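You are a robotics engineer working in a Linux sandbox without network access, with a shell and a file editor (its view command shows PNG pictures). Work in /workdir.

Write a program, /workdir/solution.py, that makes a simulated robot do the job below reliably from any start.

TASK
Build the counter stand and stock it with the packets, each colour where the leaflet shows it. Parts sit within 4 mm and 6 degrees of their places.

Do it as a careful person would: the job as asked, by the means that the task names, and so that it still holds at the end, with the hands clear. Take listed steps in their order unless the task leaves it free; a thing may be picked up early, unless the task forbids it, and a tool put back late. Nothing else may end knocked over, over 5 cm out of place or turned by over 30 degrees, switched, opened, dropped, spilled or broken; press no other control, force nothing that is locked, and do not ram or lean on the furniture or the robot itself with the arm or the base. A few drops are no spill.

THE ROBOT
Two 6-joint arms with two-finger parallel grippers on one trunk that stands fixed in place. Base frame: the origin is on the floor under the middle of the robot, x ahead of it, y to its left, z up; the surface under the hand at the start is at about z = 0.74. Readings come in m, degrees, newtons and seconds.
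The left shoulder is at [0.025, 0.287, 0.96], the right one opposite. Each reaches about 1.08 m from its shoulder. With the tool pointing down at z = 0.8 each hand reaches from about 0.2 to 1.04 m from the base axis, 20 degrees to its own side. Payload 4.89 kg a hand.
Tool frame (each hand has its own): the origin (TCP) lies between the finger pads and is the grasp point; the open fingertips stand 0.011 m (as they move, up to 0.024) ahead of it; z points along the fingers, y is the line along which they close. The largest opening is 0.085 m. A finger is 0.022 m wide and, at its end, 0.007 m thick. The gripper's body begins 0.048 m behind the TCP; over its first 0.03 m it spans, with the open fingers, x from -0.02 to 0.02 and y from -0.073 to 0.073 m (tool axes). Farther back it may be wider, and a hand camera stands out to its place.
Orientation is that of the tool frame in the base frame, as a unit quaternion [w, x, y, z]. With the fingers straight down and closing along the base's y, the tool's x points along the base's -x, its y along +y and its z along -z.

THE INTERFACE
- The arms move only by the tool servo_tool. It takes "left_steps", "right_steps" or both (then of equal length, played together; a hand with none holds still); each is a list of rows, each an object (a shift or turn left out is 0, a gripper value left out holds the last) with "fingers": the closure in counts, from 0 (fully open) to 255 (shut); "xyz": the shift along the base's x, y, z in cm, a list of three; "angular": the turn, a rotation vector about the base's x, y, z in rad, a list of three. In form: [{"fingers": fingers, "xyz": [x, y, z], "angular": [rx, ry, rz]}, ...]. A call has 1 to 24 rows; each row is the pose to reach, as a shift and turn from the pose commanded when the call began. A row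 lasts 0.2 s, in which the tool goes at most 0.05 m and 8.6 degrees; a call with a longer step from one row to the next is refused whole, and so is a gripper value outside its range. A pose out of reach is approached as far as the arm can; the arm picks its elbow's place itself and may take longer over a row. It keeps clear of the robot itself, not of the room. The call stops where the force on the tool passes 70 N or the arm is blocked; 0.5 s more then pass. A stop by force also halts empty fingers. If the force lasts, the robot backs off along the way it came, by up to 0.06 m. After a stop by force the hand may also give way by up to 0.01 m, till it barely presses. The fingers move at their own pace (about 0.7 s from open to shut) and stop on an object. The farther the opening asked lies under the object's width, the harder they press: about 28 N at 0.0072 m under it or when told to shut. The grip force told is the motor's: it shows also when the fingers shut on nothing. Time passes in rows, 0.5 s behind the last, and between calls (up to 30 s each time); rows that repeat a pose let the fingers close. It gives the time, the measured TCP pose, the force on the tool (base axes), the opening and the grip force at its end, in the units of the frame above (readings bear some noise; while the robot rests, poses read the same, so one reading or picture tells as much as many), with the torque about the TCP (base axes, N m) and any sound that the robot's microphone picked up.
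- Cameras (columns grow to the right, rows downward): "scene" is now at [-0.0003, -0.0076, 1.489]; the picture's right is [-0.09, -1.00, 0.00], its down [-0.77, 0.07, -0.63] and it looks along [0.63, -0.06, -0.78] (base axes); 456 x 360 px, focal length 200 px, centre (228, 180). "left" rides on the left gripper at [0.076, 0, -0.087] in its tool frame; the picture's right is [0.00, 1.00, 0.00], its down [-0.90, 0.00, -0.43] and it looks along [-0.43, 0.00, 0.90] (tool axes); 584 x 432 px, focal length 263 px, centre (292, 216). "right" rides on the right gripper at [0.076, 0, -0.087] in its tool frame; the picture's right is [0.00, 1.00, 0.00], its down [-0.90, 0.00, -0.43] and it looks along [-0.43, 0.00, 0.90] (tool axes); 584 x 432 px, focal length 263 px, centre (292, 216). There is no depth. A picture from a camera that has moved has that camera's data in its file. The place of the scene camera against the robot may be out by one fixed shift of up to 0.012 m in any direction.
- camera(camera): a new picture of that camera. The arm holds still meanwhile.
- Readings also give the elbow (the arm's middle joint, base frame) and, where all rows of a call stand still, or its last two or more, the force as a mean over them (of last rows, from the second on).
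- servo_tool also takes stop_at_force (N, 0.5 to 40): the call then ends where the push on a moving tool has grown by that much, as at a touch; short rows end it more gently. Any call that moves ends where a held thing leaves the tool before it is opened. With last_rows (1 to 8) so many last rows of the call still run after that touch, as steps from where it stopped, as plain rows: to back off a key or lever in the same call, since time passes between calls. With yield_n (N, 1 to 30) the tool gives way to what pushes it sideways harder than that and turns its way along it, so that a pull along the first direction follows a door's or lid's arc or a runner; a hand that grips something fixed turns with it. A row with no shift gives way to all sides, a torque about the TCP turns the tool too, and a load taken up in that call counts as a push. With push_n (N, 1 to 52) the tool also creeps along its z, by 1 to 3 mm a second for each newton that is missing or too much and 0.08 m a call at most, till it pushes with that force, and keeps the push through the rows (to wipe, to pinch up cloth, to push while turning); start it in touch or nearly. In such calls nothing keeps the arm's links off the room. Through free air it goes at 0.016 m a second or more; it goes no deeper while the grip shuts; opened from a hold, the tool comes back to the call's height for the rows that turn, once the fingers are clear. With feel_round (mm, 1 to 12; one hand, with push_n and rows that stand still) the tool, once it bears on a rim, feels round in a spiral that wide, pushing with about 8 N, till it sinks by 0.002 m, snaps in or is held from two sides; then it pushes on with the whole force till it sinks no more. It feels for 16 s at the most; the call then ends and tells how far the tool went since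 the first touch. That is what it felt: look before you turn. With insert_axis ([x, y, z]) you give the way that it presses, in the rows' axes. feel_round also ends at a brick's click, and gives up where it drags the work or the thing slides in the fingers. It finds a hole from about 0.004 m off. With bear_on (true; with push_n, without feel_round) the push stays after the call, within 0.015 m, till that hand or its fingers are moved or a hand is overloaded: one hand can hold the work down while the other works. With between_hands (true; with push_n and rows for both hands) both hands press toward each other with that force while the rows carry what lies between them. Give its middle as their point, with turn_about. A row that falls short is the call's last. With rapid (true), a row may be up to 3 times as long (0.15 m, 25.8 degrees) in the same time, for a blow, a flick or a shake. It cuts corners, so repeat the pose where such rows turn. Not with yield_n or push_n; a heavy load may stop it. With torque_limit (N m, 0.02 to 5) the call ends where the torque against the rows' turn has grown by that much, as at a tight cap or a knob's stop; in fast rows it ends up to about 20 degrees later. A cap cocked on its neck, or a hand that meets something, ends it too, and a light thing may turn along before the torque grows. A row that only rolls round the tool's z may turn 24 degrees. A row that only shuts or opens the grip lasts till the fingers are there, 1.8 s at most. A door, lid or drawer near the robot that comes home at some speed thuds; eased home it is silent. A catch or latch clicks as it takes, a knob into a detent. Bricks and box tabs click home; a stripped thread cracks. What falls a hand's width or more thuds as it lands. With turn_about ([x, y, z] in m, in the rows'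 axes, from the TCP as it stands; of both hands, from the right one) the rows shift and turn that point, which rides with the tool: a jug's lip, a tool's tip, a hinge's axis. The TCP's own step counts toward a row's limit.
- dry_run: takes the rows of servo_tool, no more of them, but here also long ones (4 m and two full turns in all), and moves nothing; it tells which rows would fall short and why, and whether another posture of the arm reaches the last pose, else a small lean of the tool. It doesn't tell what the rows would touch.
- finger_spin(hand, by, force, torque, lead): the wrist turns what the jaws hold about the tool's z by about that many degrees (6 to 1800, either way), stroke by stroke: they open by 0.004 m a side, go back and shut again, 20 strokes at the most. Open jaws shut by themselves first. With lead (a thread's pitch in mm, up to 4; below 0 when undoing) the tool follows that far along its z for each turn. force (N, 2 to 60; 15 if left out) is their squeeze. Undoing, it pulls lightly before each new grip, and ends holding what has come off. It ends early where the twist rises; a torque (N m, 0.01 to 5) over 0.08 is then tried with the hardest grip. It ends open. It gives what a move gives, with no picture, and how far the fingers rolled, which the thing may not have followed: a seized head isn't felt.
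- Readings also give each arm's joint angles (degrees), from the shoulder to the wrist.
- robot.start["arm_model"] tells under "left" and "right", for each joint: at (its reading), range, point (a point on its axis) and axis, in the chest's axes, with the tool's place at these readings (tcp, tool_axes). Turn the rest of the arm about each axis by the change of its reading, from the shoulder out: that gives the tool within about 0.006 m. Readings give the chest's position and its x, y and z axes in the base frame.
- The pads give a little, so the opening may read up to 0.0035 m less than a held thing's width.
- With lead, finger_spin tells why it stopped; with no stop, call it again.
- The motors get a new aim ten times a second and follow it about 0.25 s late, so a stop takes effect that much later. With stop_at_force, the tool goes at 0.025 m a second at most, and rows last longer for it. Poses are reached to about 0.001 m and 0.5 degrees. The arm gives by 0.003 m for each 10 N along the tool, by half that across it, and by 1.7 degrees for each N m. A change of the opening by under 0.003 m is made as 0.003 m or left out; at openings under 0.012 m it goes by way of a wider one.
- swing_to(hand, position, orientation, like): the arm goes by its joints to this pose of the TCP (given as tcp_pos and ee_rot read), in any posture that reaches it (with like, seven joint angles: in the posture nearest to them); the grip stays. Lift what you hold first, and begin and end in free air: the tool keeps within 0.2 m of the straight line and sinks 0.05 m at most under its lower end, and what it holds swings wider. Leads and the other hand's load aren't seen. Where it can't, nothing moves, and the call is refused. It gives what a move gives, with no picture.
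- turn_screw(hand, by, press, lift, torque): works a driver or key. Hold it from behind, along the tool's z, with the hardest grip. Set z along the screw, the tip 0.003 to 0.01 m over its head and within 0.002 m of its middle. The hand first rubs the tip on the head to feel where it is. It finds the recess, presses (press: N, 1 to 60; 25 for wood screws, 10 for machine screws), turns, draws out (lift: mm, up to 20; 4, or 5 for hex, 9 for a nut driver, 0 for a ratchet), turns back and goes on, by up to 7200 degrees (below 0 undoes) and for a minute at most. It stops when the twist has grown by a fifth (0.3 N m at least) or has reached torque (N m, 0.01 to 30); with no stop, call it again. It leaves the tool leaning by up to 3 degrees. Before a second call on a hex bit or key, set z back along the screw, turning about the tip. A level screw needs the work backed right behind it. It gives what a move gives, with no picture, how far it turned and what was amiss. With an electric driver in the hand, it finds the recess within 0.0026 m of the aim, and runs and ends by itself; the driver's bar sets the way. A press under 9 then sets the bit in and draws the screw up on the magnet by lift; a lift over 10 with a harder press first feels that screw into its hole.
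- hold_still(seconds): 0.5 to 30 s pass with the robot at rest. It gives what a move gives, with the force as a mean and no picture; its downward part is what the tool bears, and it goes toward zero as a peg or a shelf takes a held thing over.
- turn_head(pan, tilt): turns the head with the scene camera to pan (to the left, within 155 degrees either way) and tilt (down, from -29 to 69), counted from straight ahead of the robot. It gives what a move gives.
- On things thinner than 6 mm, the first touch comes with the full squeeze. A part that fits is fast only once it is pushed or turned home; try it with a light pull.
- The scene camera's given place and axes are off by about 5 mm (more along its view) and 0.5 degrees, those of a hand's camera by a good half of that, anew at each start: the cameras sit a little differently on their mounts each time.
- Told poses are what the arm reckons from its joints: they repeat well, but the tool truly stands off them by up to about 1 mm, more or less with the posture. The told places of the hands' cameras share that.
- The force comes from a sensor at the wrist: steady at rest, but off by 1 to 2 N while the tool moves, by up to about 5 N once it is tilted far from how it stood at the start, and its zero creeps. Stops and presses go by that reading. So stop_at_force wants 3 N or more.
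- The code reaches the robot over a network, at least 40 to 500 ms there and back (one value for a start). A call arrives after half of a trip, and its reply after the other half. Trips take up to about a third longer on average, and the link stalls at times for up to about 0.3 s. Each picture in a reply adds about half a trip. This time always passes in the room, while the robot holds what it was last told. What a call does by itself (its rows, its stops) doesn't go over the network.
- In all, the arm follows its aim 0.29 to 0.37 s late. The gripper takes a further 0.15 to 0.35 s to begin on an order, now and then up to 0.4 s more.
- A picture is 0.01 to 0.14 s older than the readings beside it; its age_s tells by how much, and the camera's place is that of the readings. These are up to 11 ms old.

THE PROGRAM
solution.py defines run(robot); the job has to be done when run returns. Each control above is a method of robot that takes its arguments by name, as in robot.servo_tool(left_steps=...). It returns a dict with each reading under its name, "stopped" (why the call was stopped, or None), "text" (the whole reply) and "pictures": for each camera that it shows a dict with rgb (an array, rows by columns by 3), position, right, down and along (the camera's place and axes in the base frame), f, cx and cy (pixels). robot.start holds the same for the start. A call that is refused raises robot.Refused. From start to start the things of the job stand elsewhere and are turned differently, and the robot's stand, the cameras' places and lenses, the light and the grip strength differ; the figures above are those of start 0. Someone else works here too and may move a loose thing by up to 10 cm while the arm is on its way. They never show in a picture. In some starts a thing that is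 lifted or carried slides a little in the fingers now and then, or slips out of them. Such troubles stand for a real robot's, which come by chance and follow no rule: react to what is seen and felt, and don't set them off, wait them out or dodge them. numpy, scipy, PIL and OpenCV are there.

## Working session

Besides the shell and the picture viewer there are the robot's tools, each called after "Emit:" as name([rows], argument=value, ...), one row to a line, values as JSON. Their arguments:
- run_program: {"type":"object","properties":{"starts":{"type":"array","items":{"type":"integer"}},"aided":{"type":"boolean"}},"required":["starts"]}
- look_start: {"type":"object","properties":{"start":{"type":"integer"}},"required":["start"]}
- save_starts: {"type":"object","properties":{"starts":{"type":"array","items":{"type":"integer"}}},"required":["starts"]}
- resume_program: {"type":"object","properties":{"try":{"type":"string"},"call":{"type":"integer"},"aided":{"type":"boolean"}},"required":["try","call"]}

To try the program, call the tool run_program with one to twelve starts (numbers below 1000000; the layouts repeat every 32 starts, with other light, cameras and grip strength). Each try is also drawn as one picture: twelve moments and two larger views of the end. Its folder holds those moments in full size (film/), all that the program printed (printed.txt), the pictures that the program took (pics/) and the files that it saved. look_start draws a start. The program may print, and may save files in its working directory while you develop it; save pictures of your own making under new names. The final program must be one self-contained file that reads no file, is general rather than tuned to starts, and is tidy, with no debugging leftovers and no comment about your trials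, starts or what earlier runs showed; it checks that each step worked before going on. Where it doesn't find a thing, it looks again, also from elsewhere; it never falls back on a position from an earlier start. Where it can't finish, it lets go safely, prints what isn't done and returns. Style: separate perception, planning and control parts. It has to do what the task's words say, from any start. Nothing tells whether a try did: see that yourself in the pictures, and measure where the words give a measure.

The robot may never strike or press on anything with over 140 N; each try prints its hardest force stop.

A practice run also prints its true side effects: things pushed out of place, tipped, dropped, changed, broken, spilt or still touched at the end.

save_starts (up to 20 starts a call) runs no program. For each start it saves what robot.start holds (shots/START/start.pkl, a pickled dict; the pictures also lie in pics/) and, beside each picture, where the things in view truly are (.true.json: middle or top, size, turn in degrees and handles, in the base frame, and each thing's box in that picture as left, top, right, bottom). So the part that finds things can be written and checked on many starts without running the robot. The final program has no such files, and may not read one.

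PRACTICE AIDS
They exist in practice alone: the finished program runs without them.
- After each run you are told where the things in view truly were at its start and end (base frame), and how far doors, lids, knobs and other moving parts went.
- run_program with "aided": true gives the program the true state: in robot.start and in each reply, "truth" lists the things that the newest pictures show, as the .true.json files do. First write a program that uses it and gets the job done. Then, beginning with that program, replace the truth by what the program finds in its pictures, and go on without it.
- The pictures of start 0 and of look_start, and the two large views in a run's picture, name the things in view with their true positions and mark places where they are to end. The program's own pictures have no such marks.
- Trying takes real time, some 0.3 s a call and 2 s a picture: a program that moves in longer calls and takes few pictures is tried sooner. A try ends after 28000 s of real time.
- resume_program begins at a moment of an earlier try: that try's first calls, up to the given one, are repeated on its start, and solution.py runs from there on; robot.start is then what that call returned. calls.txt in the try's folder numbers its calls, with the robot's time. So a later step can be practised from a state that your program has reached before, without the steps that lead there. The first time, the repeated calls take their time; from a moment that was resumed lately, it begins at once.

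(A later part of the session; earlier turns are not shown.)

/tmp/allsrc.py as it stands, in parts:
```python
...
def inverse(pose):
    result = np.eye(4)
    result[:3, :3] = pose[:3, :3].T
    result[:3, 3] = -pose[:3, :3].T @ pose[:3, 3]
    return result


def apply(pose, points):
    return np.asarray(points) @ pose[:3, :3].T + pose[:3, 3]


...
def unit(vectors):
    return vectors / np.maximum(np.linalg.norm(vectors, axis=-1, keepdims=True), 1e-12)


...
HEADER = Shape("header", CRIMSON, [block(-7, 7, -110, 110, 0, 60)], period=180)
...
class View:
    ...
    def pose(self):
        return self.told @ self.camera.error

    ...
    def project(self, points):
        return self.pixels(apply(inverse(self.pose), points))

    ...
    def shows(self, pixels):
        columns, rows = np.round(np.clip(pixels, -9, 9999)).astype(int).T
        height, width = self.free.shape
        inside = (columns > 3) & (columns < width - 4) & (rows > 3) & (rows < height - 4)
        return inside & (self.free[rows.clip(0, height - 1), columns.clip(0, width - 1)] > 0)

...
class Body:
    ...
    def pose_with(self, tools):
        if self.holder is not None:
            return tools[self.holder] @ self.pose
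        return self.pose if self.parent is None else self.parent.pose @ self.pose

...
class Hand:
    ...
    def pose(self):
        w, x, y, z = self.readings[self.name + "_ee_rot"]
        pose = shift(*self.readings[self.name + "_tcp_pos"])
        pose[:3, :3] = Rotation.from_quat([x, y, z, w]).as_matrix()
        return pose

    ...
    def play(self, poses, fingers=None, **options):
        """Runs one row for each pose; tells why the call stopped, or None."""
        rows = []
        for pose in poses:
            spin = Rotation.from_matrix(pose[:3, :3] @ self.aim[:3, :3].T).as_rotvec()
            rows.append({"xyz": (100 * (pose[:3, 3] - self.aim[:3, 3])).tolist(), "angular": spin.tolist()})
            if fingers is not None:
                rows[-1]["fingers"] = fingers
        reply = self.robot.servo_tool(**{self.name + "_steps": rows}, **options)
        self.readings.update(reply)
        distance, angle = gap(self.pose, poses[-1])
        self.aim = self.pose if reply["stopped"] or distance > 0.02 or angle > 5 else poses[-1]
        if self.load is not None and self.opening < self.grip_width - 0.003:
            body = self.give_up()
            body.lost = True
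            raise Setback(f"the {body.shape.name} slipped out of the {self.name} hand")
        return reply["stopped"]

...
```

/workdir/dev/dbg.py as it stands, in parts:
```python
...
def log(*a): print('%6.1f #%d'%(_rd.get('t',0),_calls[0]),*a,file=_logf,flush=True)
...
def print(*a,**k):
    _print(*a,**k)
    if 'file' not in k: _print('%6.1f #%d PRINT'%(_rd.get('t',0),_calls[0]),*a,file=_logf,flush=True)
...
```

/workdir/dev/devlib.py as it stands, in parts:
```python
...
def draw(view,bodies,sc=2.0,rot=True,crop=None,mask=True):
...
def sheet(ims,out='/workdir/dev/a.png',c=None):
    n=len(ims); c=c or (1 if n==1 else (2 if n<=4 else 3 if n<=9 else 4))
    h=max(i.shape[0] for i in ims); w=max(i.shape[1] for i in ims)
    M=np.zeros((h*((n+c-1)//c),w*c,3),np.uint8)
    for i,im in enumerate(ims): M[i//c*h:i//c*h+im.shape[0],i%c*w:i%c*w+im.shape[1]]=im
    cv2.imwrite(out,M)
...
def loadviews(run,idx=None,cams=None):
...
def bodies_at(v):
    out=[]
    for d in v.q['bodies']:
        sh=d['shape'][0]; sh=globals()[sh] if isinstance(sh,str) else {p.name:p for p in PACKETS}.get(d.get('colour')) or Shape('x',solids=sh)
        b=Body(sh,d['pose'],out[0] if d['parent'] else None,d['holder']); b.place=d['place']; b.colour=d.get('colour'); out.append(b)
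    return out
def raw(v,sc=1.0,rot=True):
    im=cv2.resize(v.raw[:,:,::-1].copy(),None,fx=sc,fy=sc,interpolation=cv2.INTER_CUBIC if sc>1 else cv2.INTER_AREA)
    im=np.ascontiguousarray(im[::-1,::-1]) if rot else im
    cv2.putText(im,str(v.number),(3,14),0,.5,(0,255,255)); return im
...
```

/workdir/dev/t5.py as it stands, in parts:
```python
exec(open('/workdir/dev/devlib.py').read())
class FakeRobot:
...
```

View /workdir/dev/a.png

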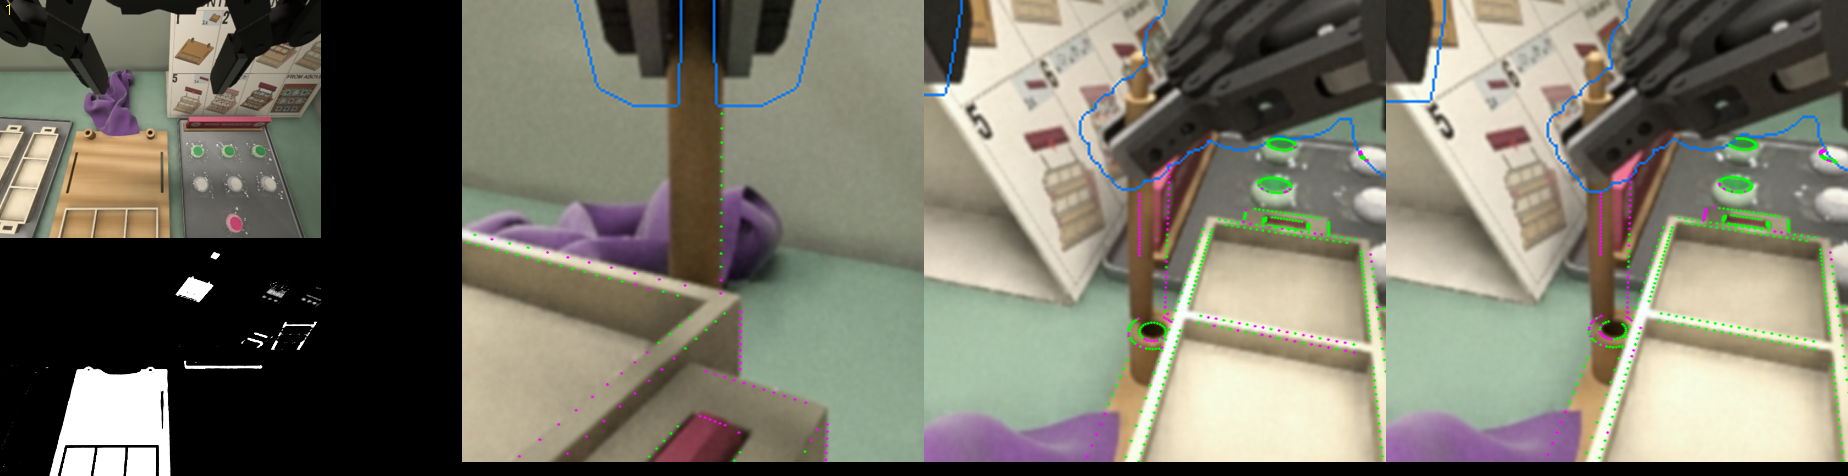

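```bash
cd /workdir/runs; for s in 67 71 73; do grep -B5 -m1 "!! " <(awk '/SQUEEZE/{f=1} f' 014_start$s/log.txt | grep -v "!! take\|!! fetch") | grep -v "view\|MEAS\|fit"| cut -c1-290; echo; done; awk '/PRINT header: the header slipped/{f=1} f' 014_start73/log.txt | grep -v view| head -12 | cut -c1-260
cat > /tmp/a.py <<'E'
exec(open('/workdir/dev/devlib.py').read())
import re
ims=[]
for s in (67,71,73):
    L=open(f'/workdir/runs/014_start{s}/log.txt').read()
    n=int(re.search(r'view (\d+)',L[L.index('slipped out'):]).group(1))
    V,c=loadviews(f'014:{s}',[n,n+1]); ims+=[raw(v,.9) for v in V.values()][:2]
sheet(ims,c=3)
E
python3 /tmp/a.py
```

```text
 111.8 #52        side left (28.9 0.0 83.7 yaw -0.5 lean 7.3) by [-13.89   0.02 -16.9   -0.15  -7.29   0.46] seen 72 m 0.43
 114.6 #53   L 11 f None  (786.0 233.7 852.8 yaw -1.0 lean 4.4) d [-31.92 132.69  -1.2 ] F [ 0.   0.8 -0.3] w 0.0 g 18.1 stopped in row 6 (left hand): the held thing left the tool; the commanded pose is now the measured one
 114.6 #53   !! line_up Setback('the side slipped out of the left hand')

  67.6 #31        side left (27.9 -0.3 64.9 yaw -0.0 lean 11.3) by [ 0.21 -0.25 -2.57  0.11 -0.7   0.04] seen 80 m 0.91
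  67.6 #31 PARK right
  72.3 #32   R 18 f None  (439.6 -444.8 1040.2 yaw 0.2 lean 0.1) d [-0.4  0.2  0.2] F [ 0.2  0.2 -0.4] w 85.1 g 0.2
  76.5 #33   L 18 f None  (693.0 -182.0 841.2 yaw -0.2 lean 11.5) d [ 0.05 -0.3   0.21] F [-0.5 -0.2  0.8] w 0.0 g 16.9 stopped in row 18 (left hand): the held thing left the tool; the commanded pose is now the measured one
  76.5 #33   !! line_up Setback('the side slipped out of the left hand')

 349.7 #168        header right (0.0 0.1 49.6 yaw -90.1 lean 0.3) by [ 0.11  0.   -1.98  0.24  0.11  0.07] seen 29 m 1.00
 349.7 #168 PARK left
 353.7 #169   L 13 f None  (640.8 247.6 987.8 yaw -14.9 lean 19.3) d [-0.92 -0.34 -0.71] F [-0.6  0.3 -1.3] w 32.0 g 0.0
 356.9 #170   L 12 f None  (439.5 559.4 1039.5 yaw -0.1 lean 0.4) d [-0.5 -0.6 -0.5] F [ 0.  -0.4  0.2] w 32.0 g 0.1
 359.1 #171   R 15 f None  (901.7 -457.4 955.7 yaw -91.0 lean 0.5) d [  13.83 -233.92    2.27] F [ 0.   0.  -0.4] w 0.0 g 26.8 heard: thud stopped in row 7 (right hand): the held thing left the tool; the commanded pose is now the measured one
 359.1 #171   !! line_up Setback('the header slipped out of the right hand')

 359.1 #171 PRINT header: the header slipped out of the right hand
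 359.1 #171 WITHDRAW right
 360.8 #172   R 4 f None  (901.5 -457.4 976.1 yaw -91.0 lean 0.4) d [-0.2  0.   0.4] F [-0.4  0.  -0.6] w 0.0 g 26.4
 360.8 #172 FETCH header
 360.8 #172 SEEK header
 364.9 #173   R 16 f 0  (865.9 -457.1 1007.2 yaw 0.1 lean 3.1) d [-0.32  0.56  0.19] F [ 0.2 -0.6 -0.6] w 85.1 g 0.0
 369.0 #175   R 13 f 0  (887.0 -511.4 1003.0 yaw 74.9 lean 8.0) d [-0.26  0.43 -0.01] F [-0.5  0.4 -0.4] w 85.1 g 0.1
 372.7 #177   R 12 f 0  (891.2 -474.3 1006.4 yaw -0.0 lean 4.0) d [-0.02  0.35 -0.05] F [-0.4  0.  -0.4] w 85.1 g 0.2
 375.8 #178   R 11 f 0  (894.2 -445.0 1009.4 yaw -59.7 lean 1.8) d [-0.19 -0.13  0.2 ] F [-0.2 -0.3  0. ] w 85.1 g 0.1
 375.8 #179 IDENTIFY header  
 375.8 #179    find header [52, 53, 54] 0.4s [('(905.3 -514.8 742.6 yaw -0.1 lean 0.3)', np.float64(1.0), 1.84)]
 375.8 #179 PLAN header header
```

View /workdir/dev/a.png

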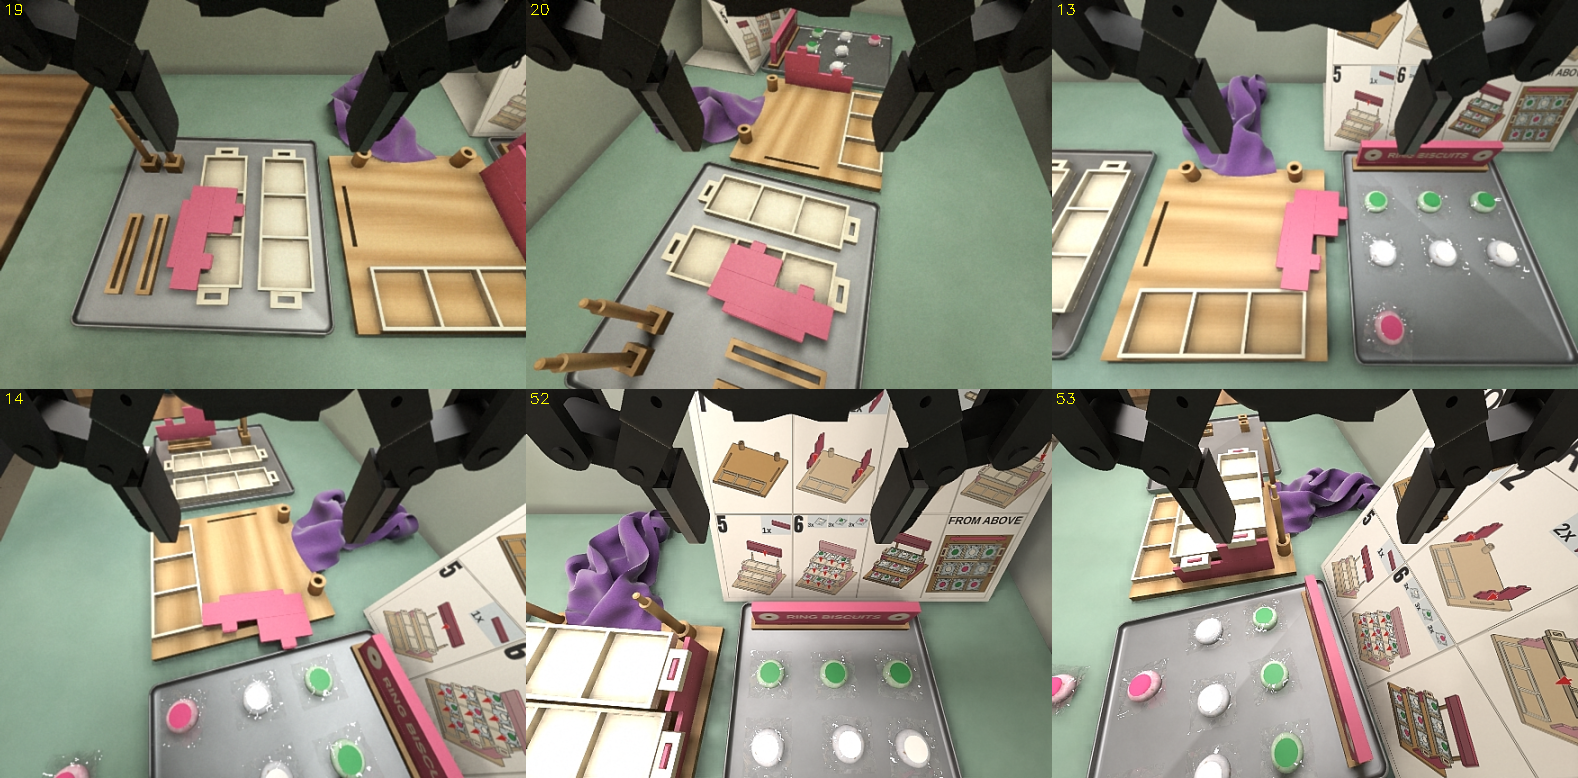

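```bash
cd /workdir/runs; python3 - <<'E'
import re
for s in range(65,74):
    o='';
    for l in open(f'014_start{s}/log.txt'):
        m=re.match(r'\s*([\d.]+) #\d+\s+(\w+)(?: packet)? (left|right) \(.*by \[(.*)\] seen \d+ m (.*)',l)
        if 'SQUEEZE' in l: o+=' |'+l.split()[3][:4]
        if m:
            v=[float(x) for x in m.group(4).split()]
            if max(map(abs,v[:3]))>1.8 or max(map(abs,v[3:]))>1.3 or float(m.group(5))<.7: o+=' [%.0f %.0f %.0f r%.0f m%s]'%(*v[:3],max(v[3:],key=abs),m.group(5)[1:])
    print(s,o[:420])
E
grep -m3 -B3 "fell short" 014_start73/log.txt | grep " [LR] " | cut -c1-250 | head -5;  grep -m1 -B3 "fell short" 014_start70/log.txt | grep " [LR] " | cut -c1-250
cat > /tmp/a.py <<'E'
exec(open('/workdir/dev/devlib.py').read())
V,c=loadviews('014:67',[17,18]); ims=[draw(v,bodies_at(v),.8) for v in V.values()]
best={}
for f in glob.glob('/workdir/runs/014_start*'):
    if f[-2:] not in ('68','72','69','73'): continue
    V,c=loadviews(f,range(30,75))
    for v in V.values():
        if 'bodies' not in v.q: continue
        h=[b for b in bodies_at(v) if b.shape is HEADER]
        if not h: continue
        P=h[0].pose_with(v.tools); e=apply(inverse(P),v.pose[:3,3])-[0,0,.03]
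        if not v.shows(v.project(apply(P,[[0,-.09,.03],[0,.09,.03]]))).any(): continue
        for k,sc in (('back',unit(e)[0]),('under',-unit(e)[2])):
            if sc>best.get(k,(-9,))[0]: best[k]=(sc,v)
print({k:x[0] for k,x in best.items()})
ims+=[raw(best['back'][1],.8)]
sheet(ims,c=3)
E
python3 /tmp/a.py
```

```text
65  |side [3 -0 -4 r-1 m.92] |side [-0 -0 -2 r-1 m.91] |shel |shel |post [1 -3 -1 r1 m.84] |post [3 -0 -0 r0 m.72] |head [-0 0 -3 r1 m.00] |gree |gree
66  |side [-0 -0 -3 r1 m.87] [0 0 3 r-2 m.84] |side [1 0 -1 r-2 m.94] |shel |shel |post [0 0 -0 r2 m.95] [-3 0 0 r-2 m.92] |post |head [-0 0 -1 r-1 m.96] [0 -2 1 r1 m.95] |gree |gree [1 0 2 r-0 m.00]
67  |side |side [-14 0 -17 r-7 m.43]
68  |side |side |shel |shel |post |post |head |gree |gree
69  |side [-0 -0 -2 r1 m.91] [1 0 2 r-1 m.94] |side [2 -0 -4 r0 m.71] [0 0 -15 r-5 m.81] |shel |shel [0 -0 -3 r0 m.82] |post |post [2 0 -0 r2 m.83] [-3 0 0 r-1 m.92] |head |gree [2 -1 -0 r0 m.84] |gree [0 -0 2 r0 m.96]
70  |side [2 0 0 r-0 m.81] |side |shel |shel |post [-0 -0 -0 r-1 m.53] [0 -0 -0 r-0 m.58] [-0 -0 0 r-0 m.55] [-0 -0 -0 r-0 m.57] [-0 -0 -0 r-0 m.57] [-0 -0 0 r-0 m.56] [-0 -0 -0 r-0 m.51]
71  |side [0 -0 -3 r-1 m.91]
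72  |side [-0 -0 -3 r0 m.89] |side |shel |shel |post [-1 0 -0 r3 m.98] [-0 0 0 r-2 m.92] |post |head |head [0 0 0 r0 m.00] |gree |gree
73  |side [3 0 -3 r-1 m.92] |side [0 0 -0 r-2 m.93] |shel [0 -0 -2 r1 m.93] |shel |post [3 1 -1 r-0 m.88] |post [3 -1 0 r0 m.00] |head [0 0 -2 r0 m.00] |head
 393.2 #188   R 3 f None  (887.8 -223.4 942.5 yaw -94.0 lean 0.4) d [0.07 0.04 0.53] F [-0.1  0.1 -1. ] w 14.0 g 35.2
 396.7 #189   L 12 f 0  (575.1 146.8 1037.1 yaw -0.1 lean 24.8) d [-0.66 -0.69 -0.12] F [-0.9  0.3 -0.5] w 85.1 g 0.0
 399.8 #190   L 12 f 0  (694.9 -217.1 1034.3 yaw 0.0 lean 47.2) d [-2.96  6.39 -0.42] F [-2.8  0.7 -1.6] w 85.1 g 0.0 left hand out of reach, approached as far as the arm can: row 11 (row 11: the arm would meet the other arm; short by 0.008 m and 0.0
 403.1 #193   R 2 f None  (887.6 -223.2 954.7 yaw -94.5 lean 0.4) d [-0.21  0.27  0.46] F [-0.3 -0.1 -1. ] w 14.0 g 34.6
 404.4 #194   R 3 f None  (887.6 -223.3 948.3 yaw -94.5 lean 0.4) d [-0.21  0.17  5.06] F [-0.5  0.3 -1. ] w 14.0 g 34.6 right hand out of reach, approached as far as the arm can: row 2 (row 2: the arm would meet the other arm; short by 0.005 m and 0
 242.1 #128   R 5 f None  (818.0 -164.0 892.6 yaw 90.5 lean 15.3) d [ 0.1  0.4 16. ] F [ 0.4  0.1 -0.1] w 74.0 g 24.5
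{'back': np.float64(0.02270879143953106), 'under': np.float64(-0.14685774722412792)}
```

```bash
cd /workdir/dev; wc -l p*.py dbg.py devlib.py mk.sh; cat mk.sh; cat p1_geometry.py p2_shapes.py
```

```text
   85 p1_geometry.py
  233 p2_shapes.py
  325 p3_fit.py
   99 p4_find.py
   94 p4_packets.py
   74 p5_kin.py
  185 p6_plan.py
   96 p7_hand.py
  168 p8_crew.py
  132 p9_a_survey.py
  292 p9_b_handle.py
   79 dbg.py
  100 devlib.py
    5 mk.sh
 1967 total
#!/bin/bash
# mk.sh [experiment]: builds solution.py, with the hooks and an experiment if given
cd /workdir/dev
if [ -n "$1" ]; then cat p[0-9]_*.py dbg.py "$@" > ../solution.py; else cat p[0-9]_*.py > ../solution.py; fi
python3 -c "import ast;ast.parse(open('/workdir/solution.py').read())"
"""Builds the counter stand and stocks it with the packets as the leaflet shows."""
from dataclasses import dataclass
from itertools import islice, product

import cv2
import numpy as np
from scipy.ndimage import maximum_filter
from scipy.spatial.distance import cdist
from scipy.spatial.transform import Rotation

# =====================================================================================
# Geometry. Poses are 4 x 4 matrices, lengths are in m and angles in degrees.
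# =====================================================================================

MM = 0.001
UP = np.array([0.0, 0.0, 1.0])
TABLE = 0.74


def shift(x=0.0, y=0.0, z=0.0):
    pose = np.eye(4)
    pose[:3, 3] = x, y, z
    return pose


def turn(axis, degrees):
    pose = np.eye(4)
    pose[:3, :3] = Rotation.from_euler(axis, degrees, degrees=True).as_matrix()
    return pose


def twist(vector):
    """The pose of a shift and a rotation vector, six numbers in all."""
    pose = shift(*vector[:3])
    pose[:3, :3] = Rotation.from_rotvec(vector[3:]).as_matrix()
    return pose


def untwist(pose):
    return np.r_[pose[:3, 3], Rotation.from_matrix(pose[:3, :3]).as_rotvec()]


def inverse(pose):
    result = np.eye(4)
    result[:3, :3] = pose[:3, :3].T
    result[:3, 3] = -pose[:3, :3].T @ pose[:3, 3]
    return result


def apply(pose, points):
    return np.asarray(points) @ pose[:3, :3].T + pose[:3, 3]


def upright(x, y, z, yaw=0.0):
    return shift(x, y, z) @ turn("z", yaw)


def moved(pose, x=0.0, y=0.0, z=0.0):
    """The pose shifted along the base's axes."""
    return shift(x, y, z) @ pose


def yaw_of(pose):
    return float(np.degrees(np.arctan2(pose[1, 0] - pose[0, 1], pose[0, 0] + pose[1, 1])))


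def lean_of(pose):
    return float(np.degrees(np.arccos(np.clip(pose[2, 2], -1, 1))))


def wrap(degrees, period=360.0):
    return (degrees + period / 2) % period - period / 2


def gap(a, b):
    """How far two poses are apart: (distance, angle)."""
    between = untwist(inverse(a) @ b)
    return float(np.linalg.norm(between[:3])), float(np.degrees(np.linalg.norm(between[3:])))


def unit(vectors):
    return vectors / np.maximum(np.linalg.norm(vectors, axis=-1, keepdims=True), 1e-12)


DOWN = turn("y", 180)


# =====================================================================================
# The parts. Each frame has z up and, in the finished stand, x pointing to the back.
# =====================================================================================

def hues(colours):
    """ln(red / green) and ln(green / blue)."""
    r, g, b = np.moveaxis(np.log(np.maximum(colours, 0) + 6), -1, 0)
    return r - g, g - b


@dataclass(frozen=True)
class Tint:
    """A kind of colour: the ranges of both hues, its darkest level, and the level from which it bleaches."""
    red: tuple
    yellow: tuple
    darkest: float = 30
    bleached: float = 999

    def __call__(self, colours):
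        """How well each colour fits, from 0 to 1."""
        share = np.clip((colours.max(-1) - self.darkest) / 15, 0, 1)
        for value, (low, high) in zip(hues(colours), (self.red, self.yellow)):
            share = share * np.clip(0.5 + np.minimum(value - low, high - value) / 0.05, 0, 1)
        return np.maximum(share, np.clip((colours.min(-1) - self.bleached) / 10, 0, 1))


WOOD = Tint((-0.02, 0.45), (0.25, 0.9))
CREAM = Tint((0.0, 0.15), (0.085, 0.24), darkest=70, bleached=222)
CRIMSON = Tint((0.36, 1.3), (-0.36, 0.1))
PINK = Tint((0.42, 1.4), (-0.65, -0.17))
GREEN = Tint((-1.3, -0.3), (0.22, 0.9))
WHITE = Tint((-0.06, 0.09), (-0.05, 0.15), darkest=70, bleached=222)
TABLE_GREEN = Tint((-0.25, -0.1), (0.08, 0.24))
TABLE_HUES = np.array([-0.147, 0.145])

WOOD_LIGHT = np.array([1.0, 0.0, -0.5])
CREAM_LIGHT = np.array([0.15, 0.3, 0.55])


def block(x0, x1, y0, y1, z0, z1):
    """A box given in mm, as its lowest and highest corner in m."""
    return np.sort(np.array([[x0, y0, z0], [x1, y1, z1]], float), axis=0) * MM


def within(points, boxes, margin=0.0):
    if not len(boxes):
        return np.zeros(len(points), bool)
    spots = points[:, None, :]
    return ((spots > boxes[:, 0] - margin) & (spots < boxes[:, 1] + margin)).all(2).any(1)


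def lattice(low, high, step):
    """Points that fill a box, corners included, at most a step apart."""
    counts = np.ceil((high - low) / step).astype(int) + 1
    return np.array(list(product(*(np.linspace(a, b, n) for a, b, n in zip(low, high, counts)))))


class Shape:
    """Boxes, holes and upright cylinders of one tint, with sample points along their edges.

    With light, the upper face at each edge is brighter, in that mix of the colour channels,
    than what lies beside it. Without, only the outline counts. Boxes of film show no edges.
    The shape looks the same after a turn of period degrees about z.
    """

    def __init__(self, name, tint=None, solids=(), holes=(), rods=(), rings=(), film=(), light=None, period=360):
        self.name, self.tint, self.light, self.period = name, tint, light, period
        self.solids = np.array(solids).reshape(-1, 2, 3)
        self.holes = np.array(holes).reshape(-1, 2, 3)
        self.rods = np.array(rods, float).reshape(-1, 5) * MM
        cores = [[[x - 0.85 * r, y - 0.85 * r, z0], [x + 0.85 * r, y + 0.85 * r, z1]]
                 for x, y, r, z0, z1 in self.rods]
        self.blocks = np.concatenate([self.solids, np.reshape([*cores, *film], (-1, 2, 3))])
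        self.bounds = np.array([self.blocks[:, 0].min(0), self.blocks[:, 1].max(0)])
        self.middle = self.bounds.mean(0)
        if tint is not None:
            samples = self._creases() + [sample for ring in rings for sample in self._ring(*ring)]
            self.creases = np.array(samples).reshape(-1, 4, 3)
            self.skin = np.concatenate([lattice(*corners, 0.012) for corners in self.blocks])

    def _filled(self, points):
        return within(points, self.solids) & ~within(points, self.holes)

    def _creases(self):
        """(point, tangent, face normal, face normal) along every outer edge of the boxes."""
        axes, samples = np.eye(3), {}
        signs = list(product((-1, 1), repeat=2))
        for corners, along in product(np.concatenate([self.solids, self.holes]), range(3)):
            a, b = [k for k in (2, 1, 0) if k != along]
            low, high = corners[:, along]
            count = round(2.5 * np.sqrt((high - low) / MM))
            for i, j in product((0, 1), repeat=2):
                points = np.zeros((count, 3))
                points[:, along] = low + (high - low) * (np.arange(count) + 2) / (count + 3)
                points[:, a], points[:, b] = corners[i, a], corners[j, b]
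                filled = np.array([self._filled(points + 1e-4 * (s * axes[a] + t * axes[b]))
                                   for s, t in signs]).T
                for point, quadrants in zip(points, filled):
                    if quadrants.sum() == 1:
                        s, t = signs[quadrants.argmax()]
                        key = (along, *np.round(point / 2e-4))
                        samples[key] = point, axes[along], -s * axes[a], -t * axes[b]
        return list(samples.values())

    @staticmethod
    def _ring(x, y, z, radius, outward):
        angles = np.linspace(0, 2 * np.pi, max(12, round(4 * radius)), endpoint=False)
        rays = np.c_[np.cos(angles), np.sin(angles), np.zeros(len(angles))]
        return [((np.array([x, y, z]) + radius * ray) * MM, np.cross(UP, ray), UP, outward * ray)
                for ray in rays]

    def edges(self, eye, up):
        """Points, tangents and outward directions of the edges that face the eye."""
        points, tangents, first, second = self.creases.transpose(1, 0, 2)
        sight = unit(eye - points)
        facing = (sight * first).sum(1), (sight * second).sum(1)
        both = (facing[0] > 0.03) & (facing[1] > 0.03)
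        leads = np.where(both, first @ up > second @ up, facing[0] > facing[1])
        lit = (np.maximum(first @ up, second @ up) > 0.7) & (np.where(leads, *facing) > 0.2)
        keep = np.where(both, lit & (self.light is not None), np.maximum(*facing) > 0.12)
        groups = [(points[keep], tangents[keep], np.where(leads[:, None], second, first)[keep])]
        for x, y, radius, z0, z1 in self.rods:
            heights = np.arange(z0 + 0.002, z1 - 0.001, 0.003)
            to_eye = np.array([eye[0] - x, eye[1] - y, 0.0])
            distance = np.linalg.norm(to_eye)
            near = radius / max(distance, radius)
            for side in (-1, 1) if near < 0.35 else ():
                ray = (near * to_eye + side * np.sqrt(1 - near ** 2) * np.cross(UP, to_eye)) / distance
                line = np.array([x, y, 0.0]) + radius * ray + heights[:, None] * UP
                groups.append((line, np.tile(UP, (len(line), 1)), np.tile(ray, (len(line), 1))))
        return [np.concatenate(column) for column in zip(*groups)]


def pocket_row(x, z0, z1):
    walls = block(x - 37, x + 37, -107, 107, z0, z1)
    return walls, [block(x - 33, x + 33, y - 33, y + 33, z0 + 1, z1) for y in (-70, 0, 70)]


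def base_shape():
    walls, pockets = pocket_row(-94, 12, 24)
    slots = [block(-27.55, 73.55, y - 3.55, y + 3.55, 0, 12.6) for y in (-117, 117)]
    return Shape("base", WOOD, [block(-135, 135, -133, 133, 0, 12.6), walls], pockets + slots,
                 rods=[(119.6, y, 12, 13, 41.5) for y in (-85, 85)],
                 rings=[(119.6, y, 41.5, r, s) for y in (-85, 85) for r, s in ((12, 1), (6.6, -1))],
                 light=lambda p: np.where((p[:, 2:] > 0.014) & (p[:, :1] < 0), CREAM_LIGHT, WOOD_LIGHT))


def shelf_shape():
    walls, pockets = pocket_row(0, 0, 15)
    ears = [block(-20, 20, 107 * s, 127 * s, 0, 12) for s in (-1, 1)]
    slots = [block(-10.8, 10.8, 113.2 * s, 120.8 * s, 0, 12) for s in (-1, 1)]
    return Shape("shelf", CREAM, [walls] + ears, pockets + slots,
                 light=lambda _: CREAM_LIGHT, period=180)


BASE, SHELF = base_shape(), shelf_shape()
SIDE = Shape("side", CRIMSON, [block(-50, 50, -3, 3, 0, 11), block(-76, 2, -3, 3, 11, 46),
                               block(2, 76, -3, 3, 11, 81), block(-49, -29, -3, 3, 46, 60),
                               block(29, 49, -3, 3, 81, 95)])
POST = Shape("post", WOOD, rods=[(0, 0, 6, 1, 115), (0, 0, 4, 115, 132)], rings=[(0, 0, 132, 3, 1)], period=0)
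HEADER = Shape("header", CRIMSON, [block(-7, 7, -110, 110, 0, 60)], period=180)


def packet_shape(colour, tint, light):
    return Shape(f"{colour} packet", tint, rings=[(0, 0, 17, 13, 1)], light=lambda _: np.array(light), period=90,
                 film=[block(-30, 30, -29, 29, 6.5, 10.5), block(-15, 15, -15, 15, 0, 17)])


PACKETS = (packet_shape("green", GREEN, (-1, 1, 0)), packet_shape("white", WHITE, (0.3, 0.4, 0.3)),
           packet_shape("pink", PINK, (0.7, -0.7, 0)))


def resting(shape, *turns):
    """The shape's poses after these turns about its x, resting on z = 0 with its middle over the origin."""
    poses = [turn("x", angle) @ shift(*-shape.middle) for angle in turns]
    return [moved(pose, z=-apply(pose, shape.bounds)[:, 2].min()) for pose in poses]


RESTS = {shape: resting(shape, 0) for shape in PACKETS} | {
    SIDE: resting(SIDE, 0, 90, -90), SHELF: resting(SHELF, 0), POST: resting(POST, 0, 90), HEADER: resting(HEADER, 0)}


def tray_shape(x, y):
    rims = [block(s * x, s * (x - 6), -y, y, 0, 14) for s in (-1, 1)]
    rims += [block(-x, x, s * y, s * (y - 6), 0, 14) for s in (-1, 1)]
    return Shape("tray", solids=[block(-x, x, -y, y, 0, 3.5)] + rims)


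TRAY_FLOOR = TABLE + 0.0037
PARTS_TRAY, PACKET_TRAY = tray_shape(154, 162), tray_shape(158, 134)
HOLDERS = {SIDE: Shape("rack", solids=[block(-57, 57, 4 * s, 10 * s, 0, 11) for s in (-1, 1)]),
           POST: Shape("holder", solids=[block(-13, 13, -13, 13, 0, 22)]),
           HEADER: Shape("holder", solids=[block(8 * s, 17 * s, -118, 118, 0, 10) for s in (-1, 1)])}
LEAFLET = Shape("leaflet", solids=[block(0, 120, -220, 220, 0, 305)])
CLOTH = Shape("cloth", solids=[block(140, 400, -120, 120, 0, 48)])
UNKNOWN = Shape("things not yet seen", solids=[block(0, 800, 0, 1200, 0, 145), block(640, 800, 0, 600, 0, 280)])
ROOM = Shape("room", solids=[block(-30, 830, -30, 2200, -200, 0), block(790, 1000, -200, 2200, 0, 1200),
                             block(-400, 1000, -200, 10, 0, 1200)])


@dataclass(frozen=True, eq=False)
class Place:
    """Where a part belongs on the base, how far it is slid down into its seat, and onto which parts."""
    name: str
    shape: Shape
    pose: np.ndarray
    depth: float
    supports: tuple = ()

    def seats(self):
        """The part's poses on the base that all come to the same."""
        step = 360 if self.shape is HEADER else self.shape.period or 30
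        return [self.pose @ turn("z", angle) for angle in range(0, 360, step)]


SIDES = tuple(Place(f"{name} side", SIDE, shift(0.023, y, 0.0016), 0.011)
              for name, y in (("right", -0.117), ("left", 0.117)))
SHELVES = tuple(Place(f"{name} shelf", SHELF, shift(x, 0, z), 0.014, SIDES)
                for name, x, z in (("lower", -0.016, 0.0476), ("upper", 0.062, 0.0826)))
POSTS = tuple(Place(f"{name} post", POST, shift(0.1196, y, 0.0126), 0.029)
              for name, y in (("right", -0.085), ("left", 0.085)))
SIGN = Place("header", HEADER, shift(0.1196, 0, 0.1276), 0.018, POSTS)
ASSEMBLY = (*SIDES, *SHELVES, *POSTS, SIGN)


def pockets(rows):
    """The places of the packets, from the back, given their shapes in rows from the front and from the left."""
    levels = (("front", -0.094, 0.0126, 0.0114), ("middle", -0.016, 0.0486, 0.014), ("back", 0.062, 0.0836, 0.014))
    return [Place(f"{shape.name} at the {level} {column}", shape, shift(x, y, z), depth)
            for (level, x, z, depth), row in reversed(list(zip(levels, rows)))
            for (column, y), shape in zip((("left", 0.07), ("centre", 0), ("right", -0.07)), row)]
```

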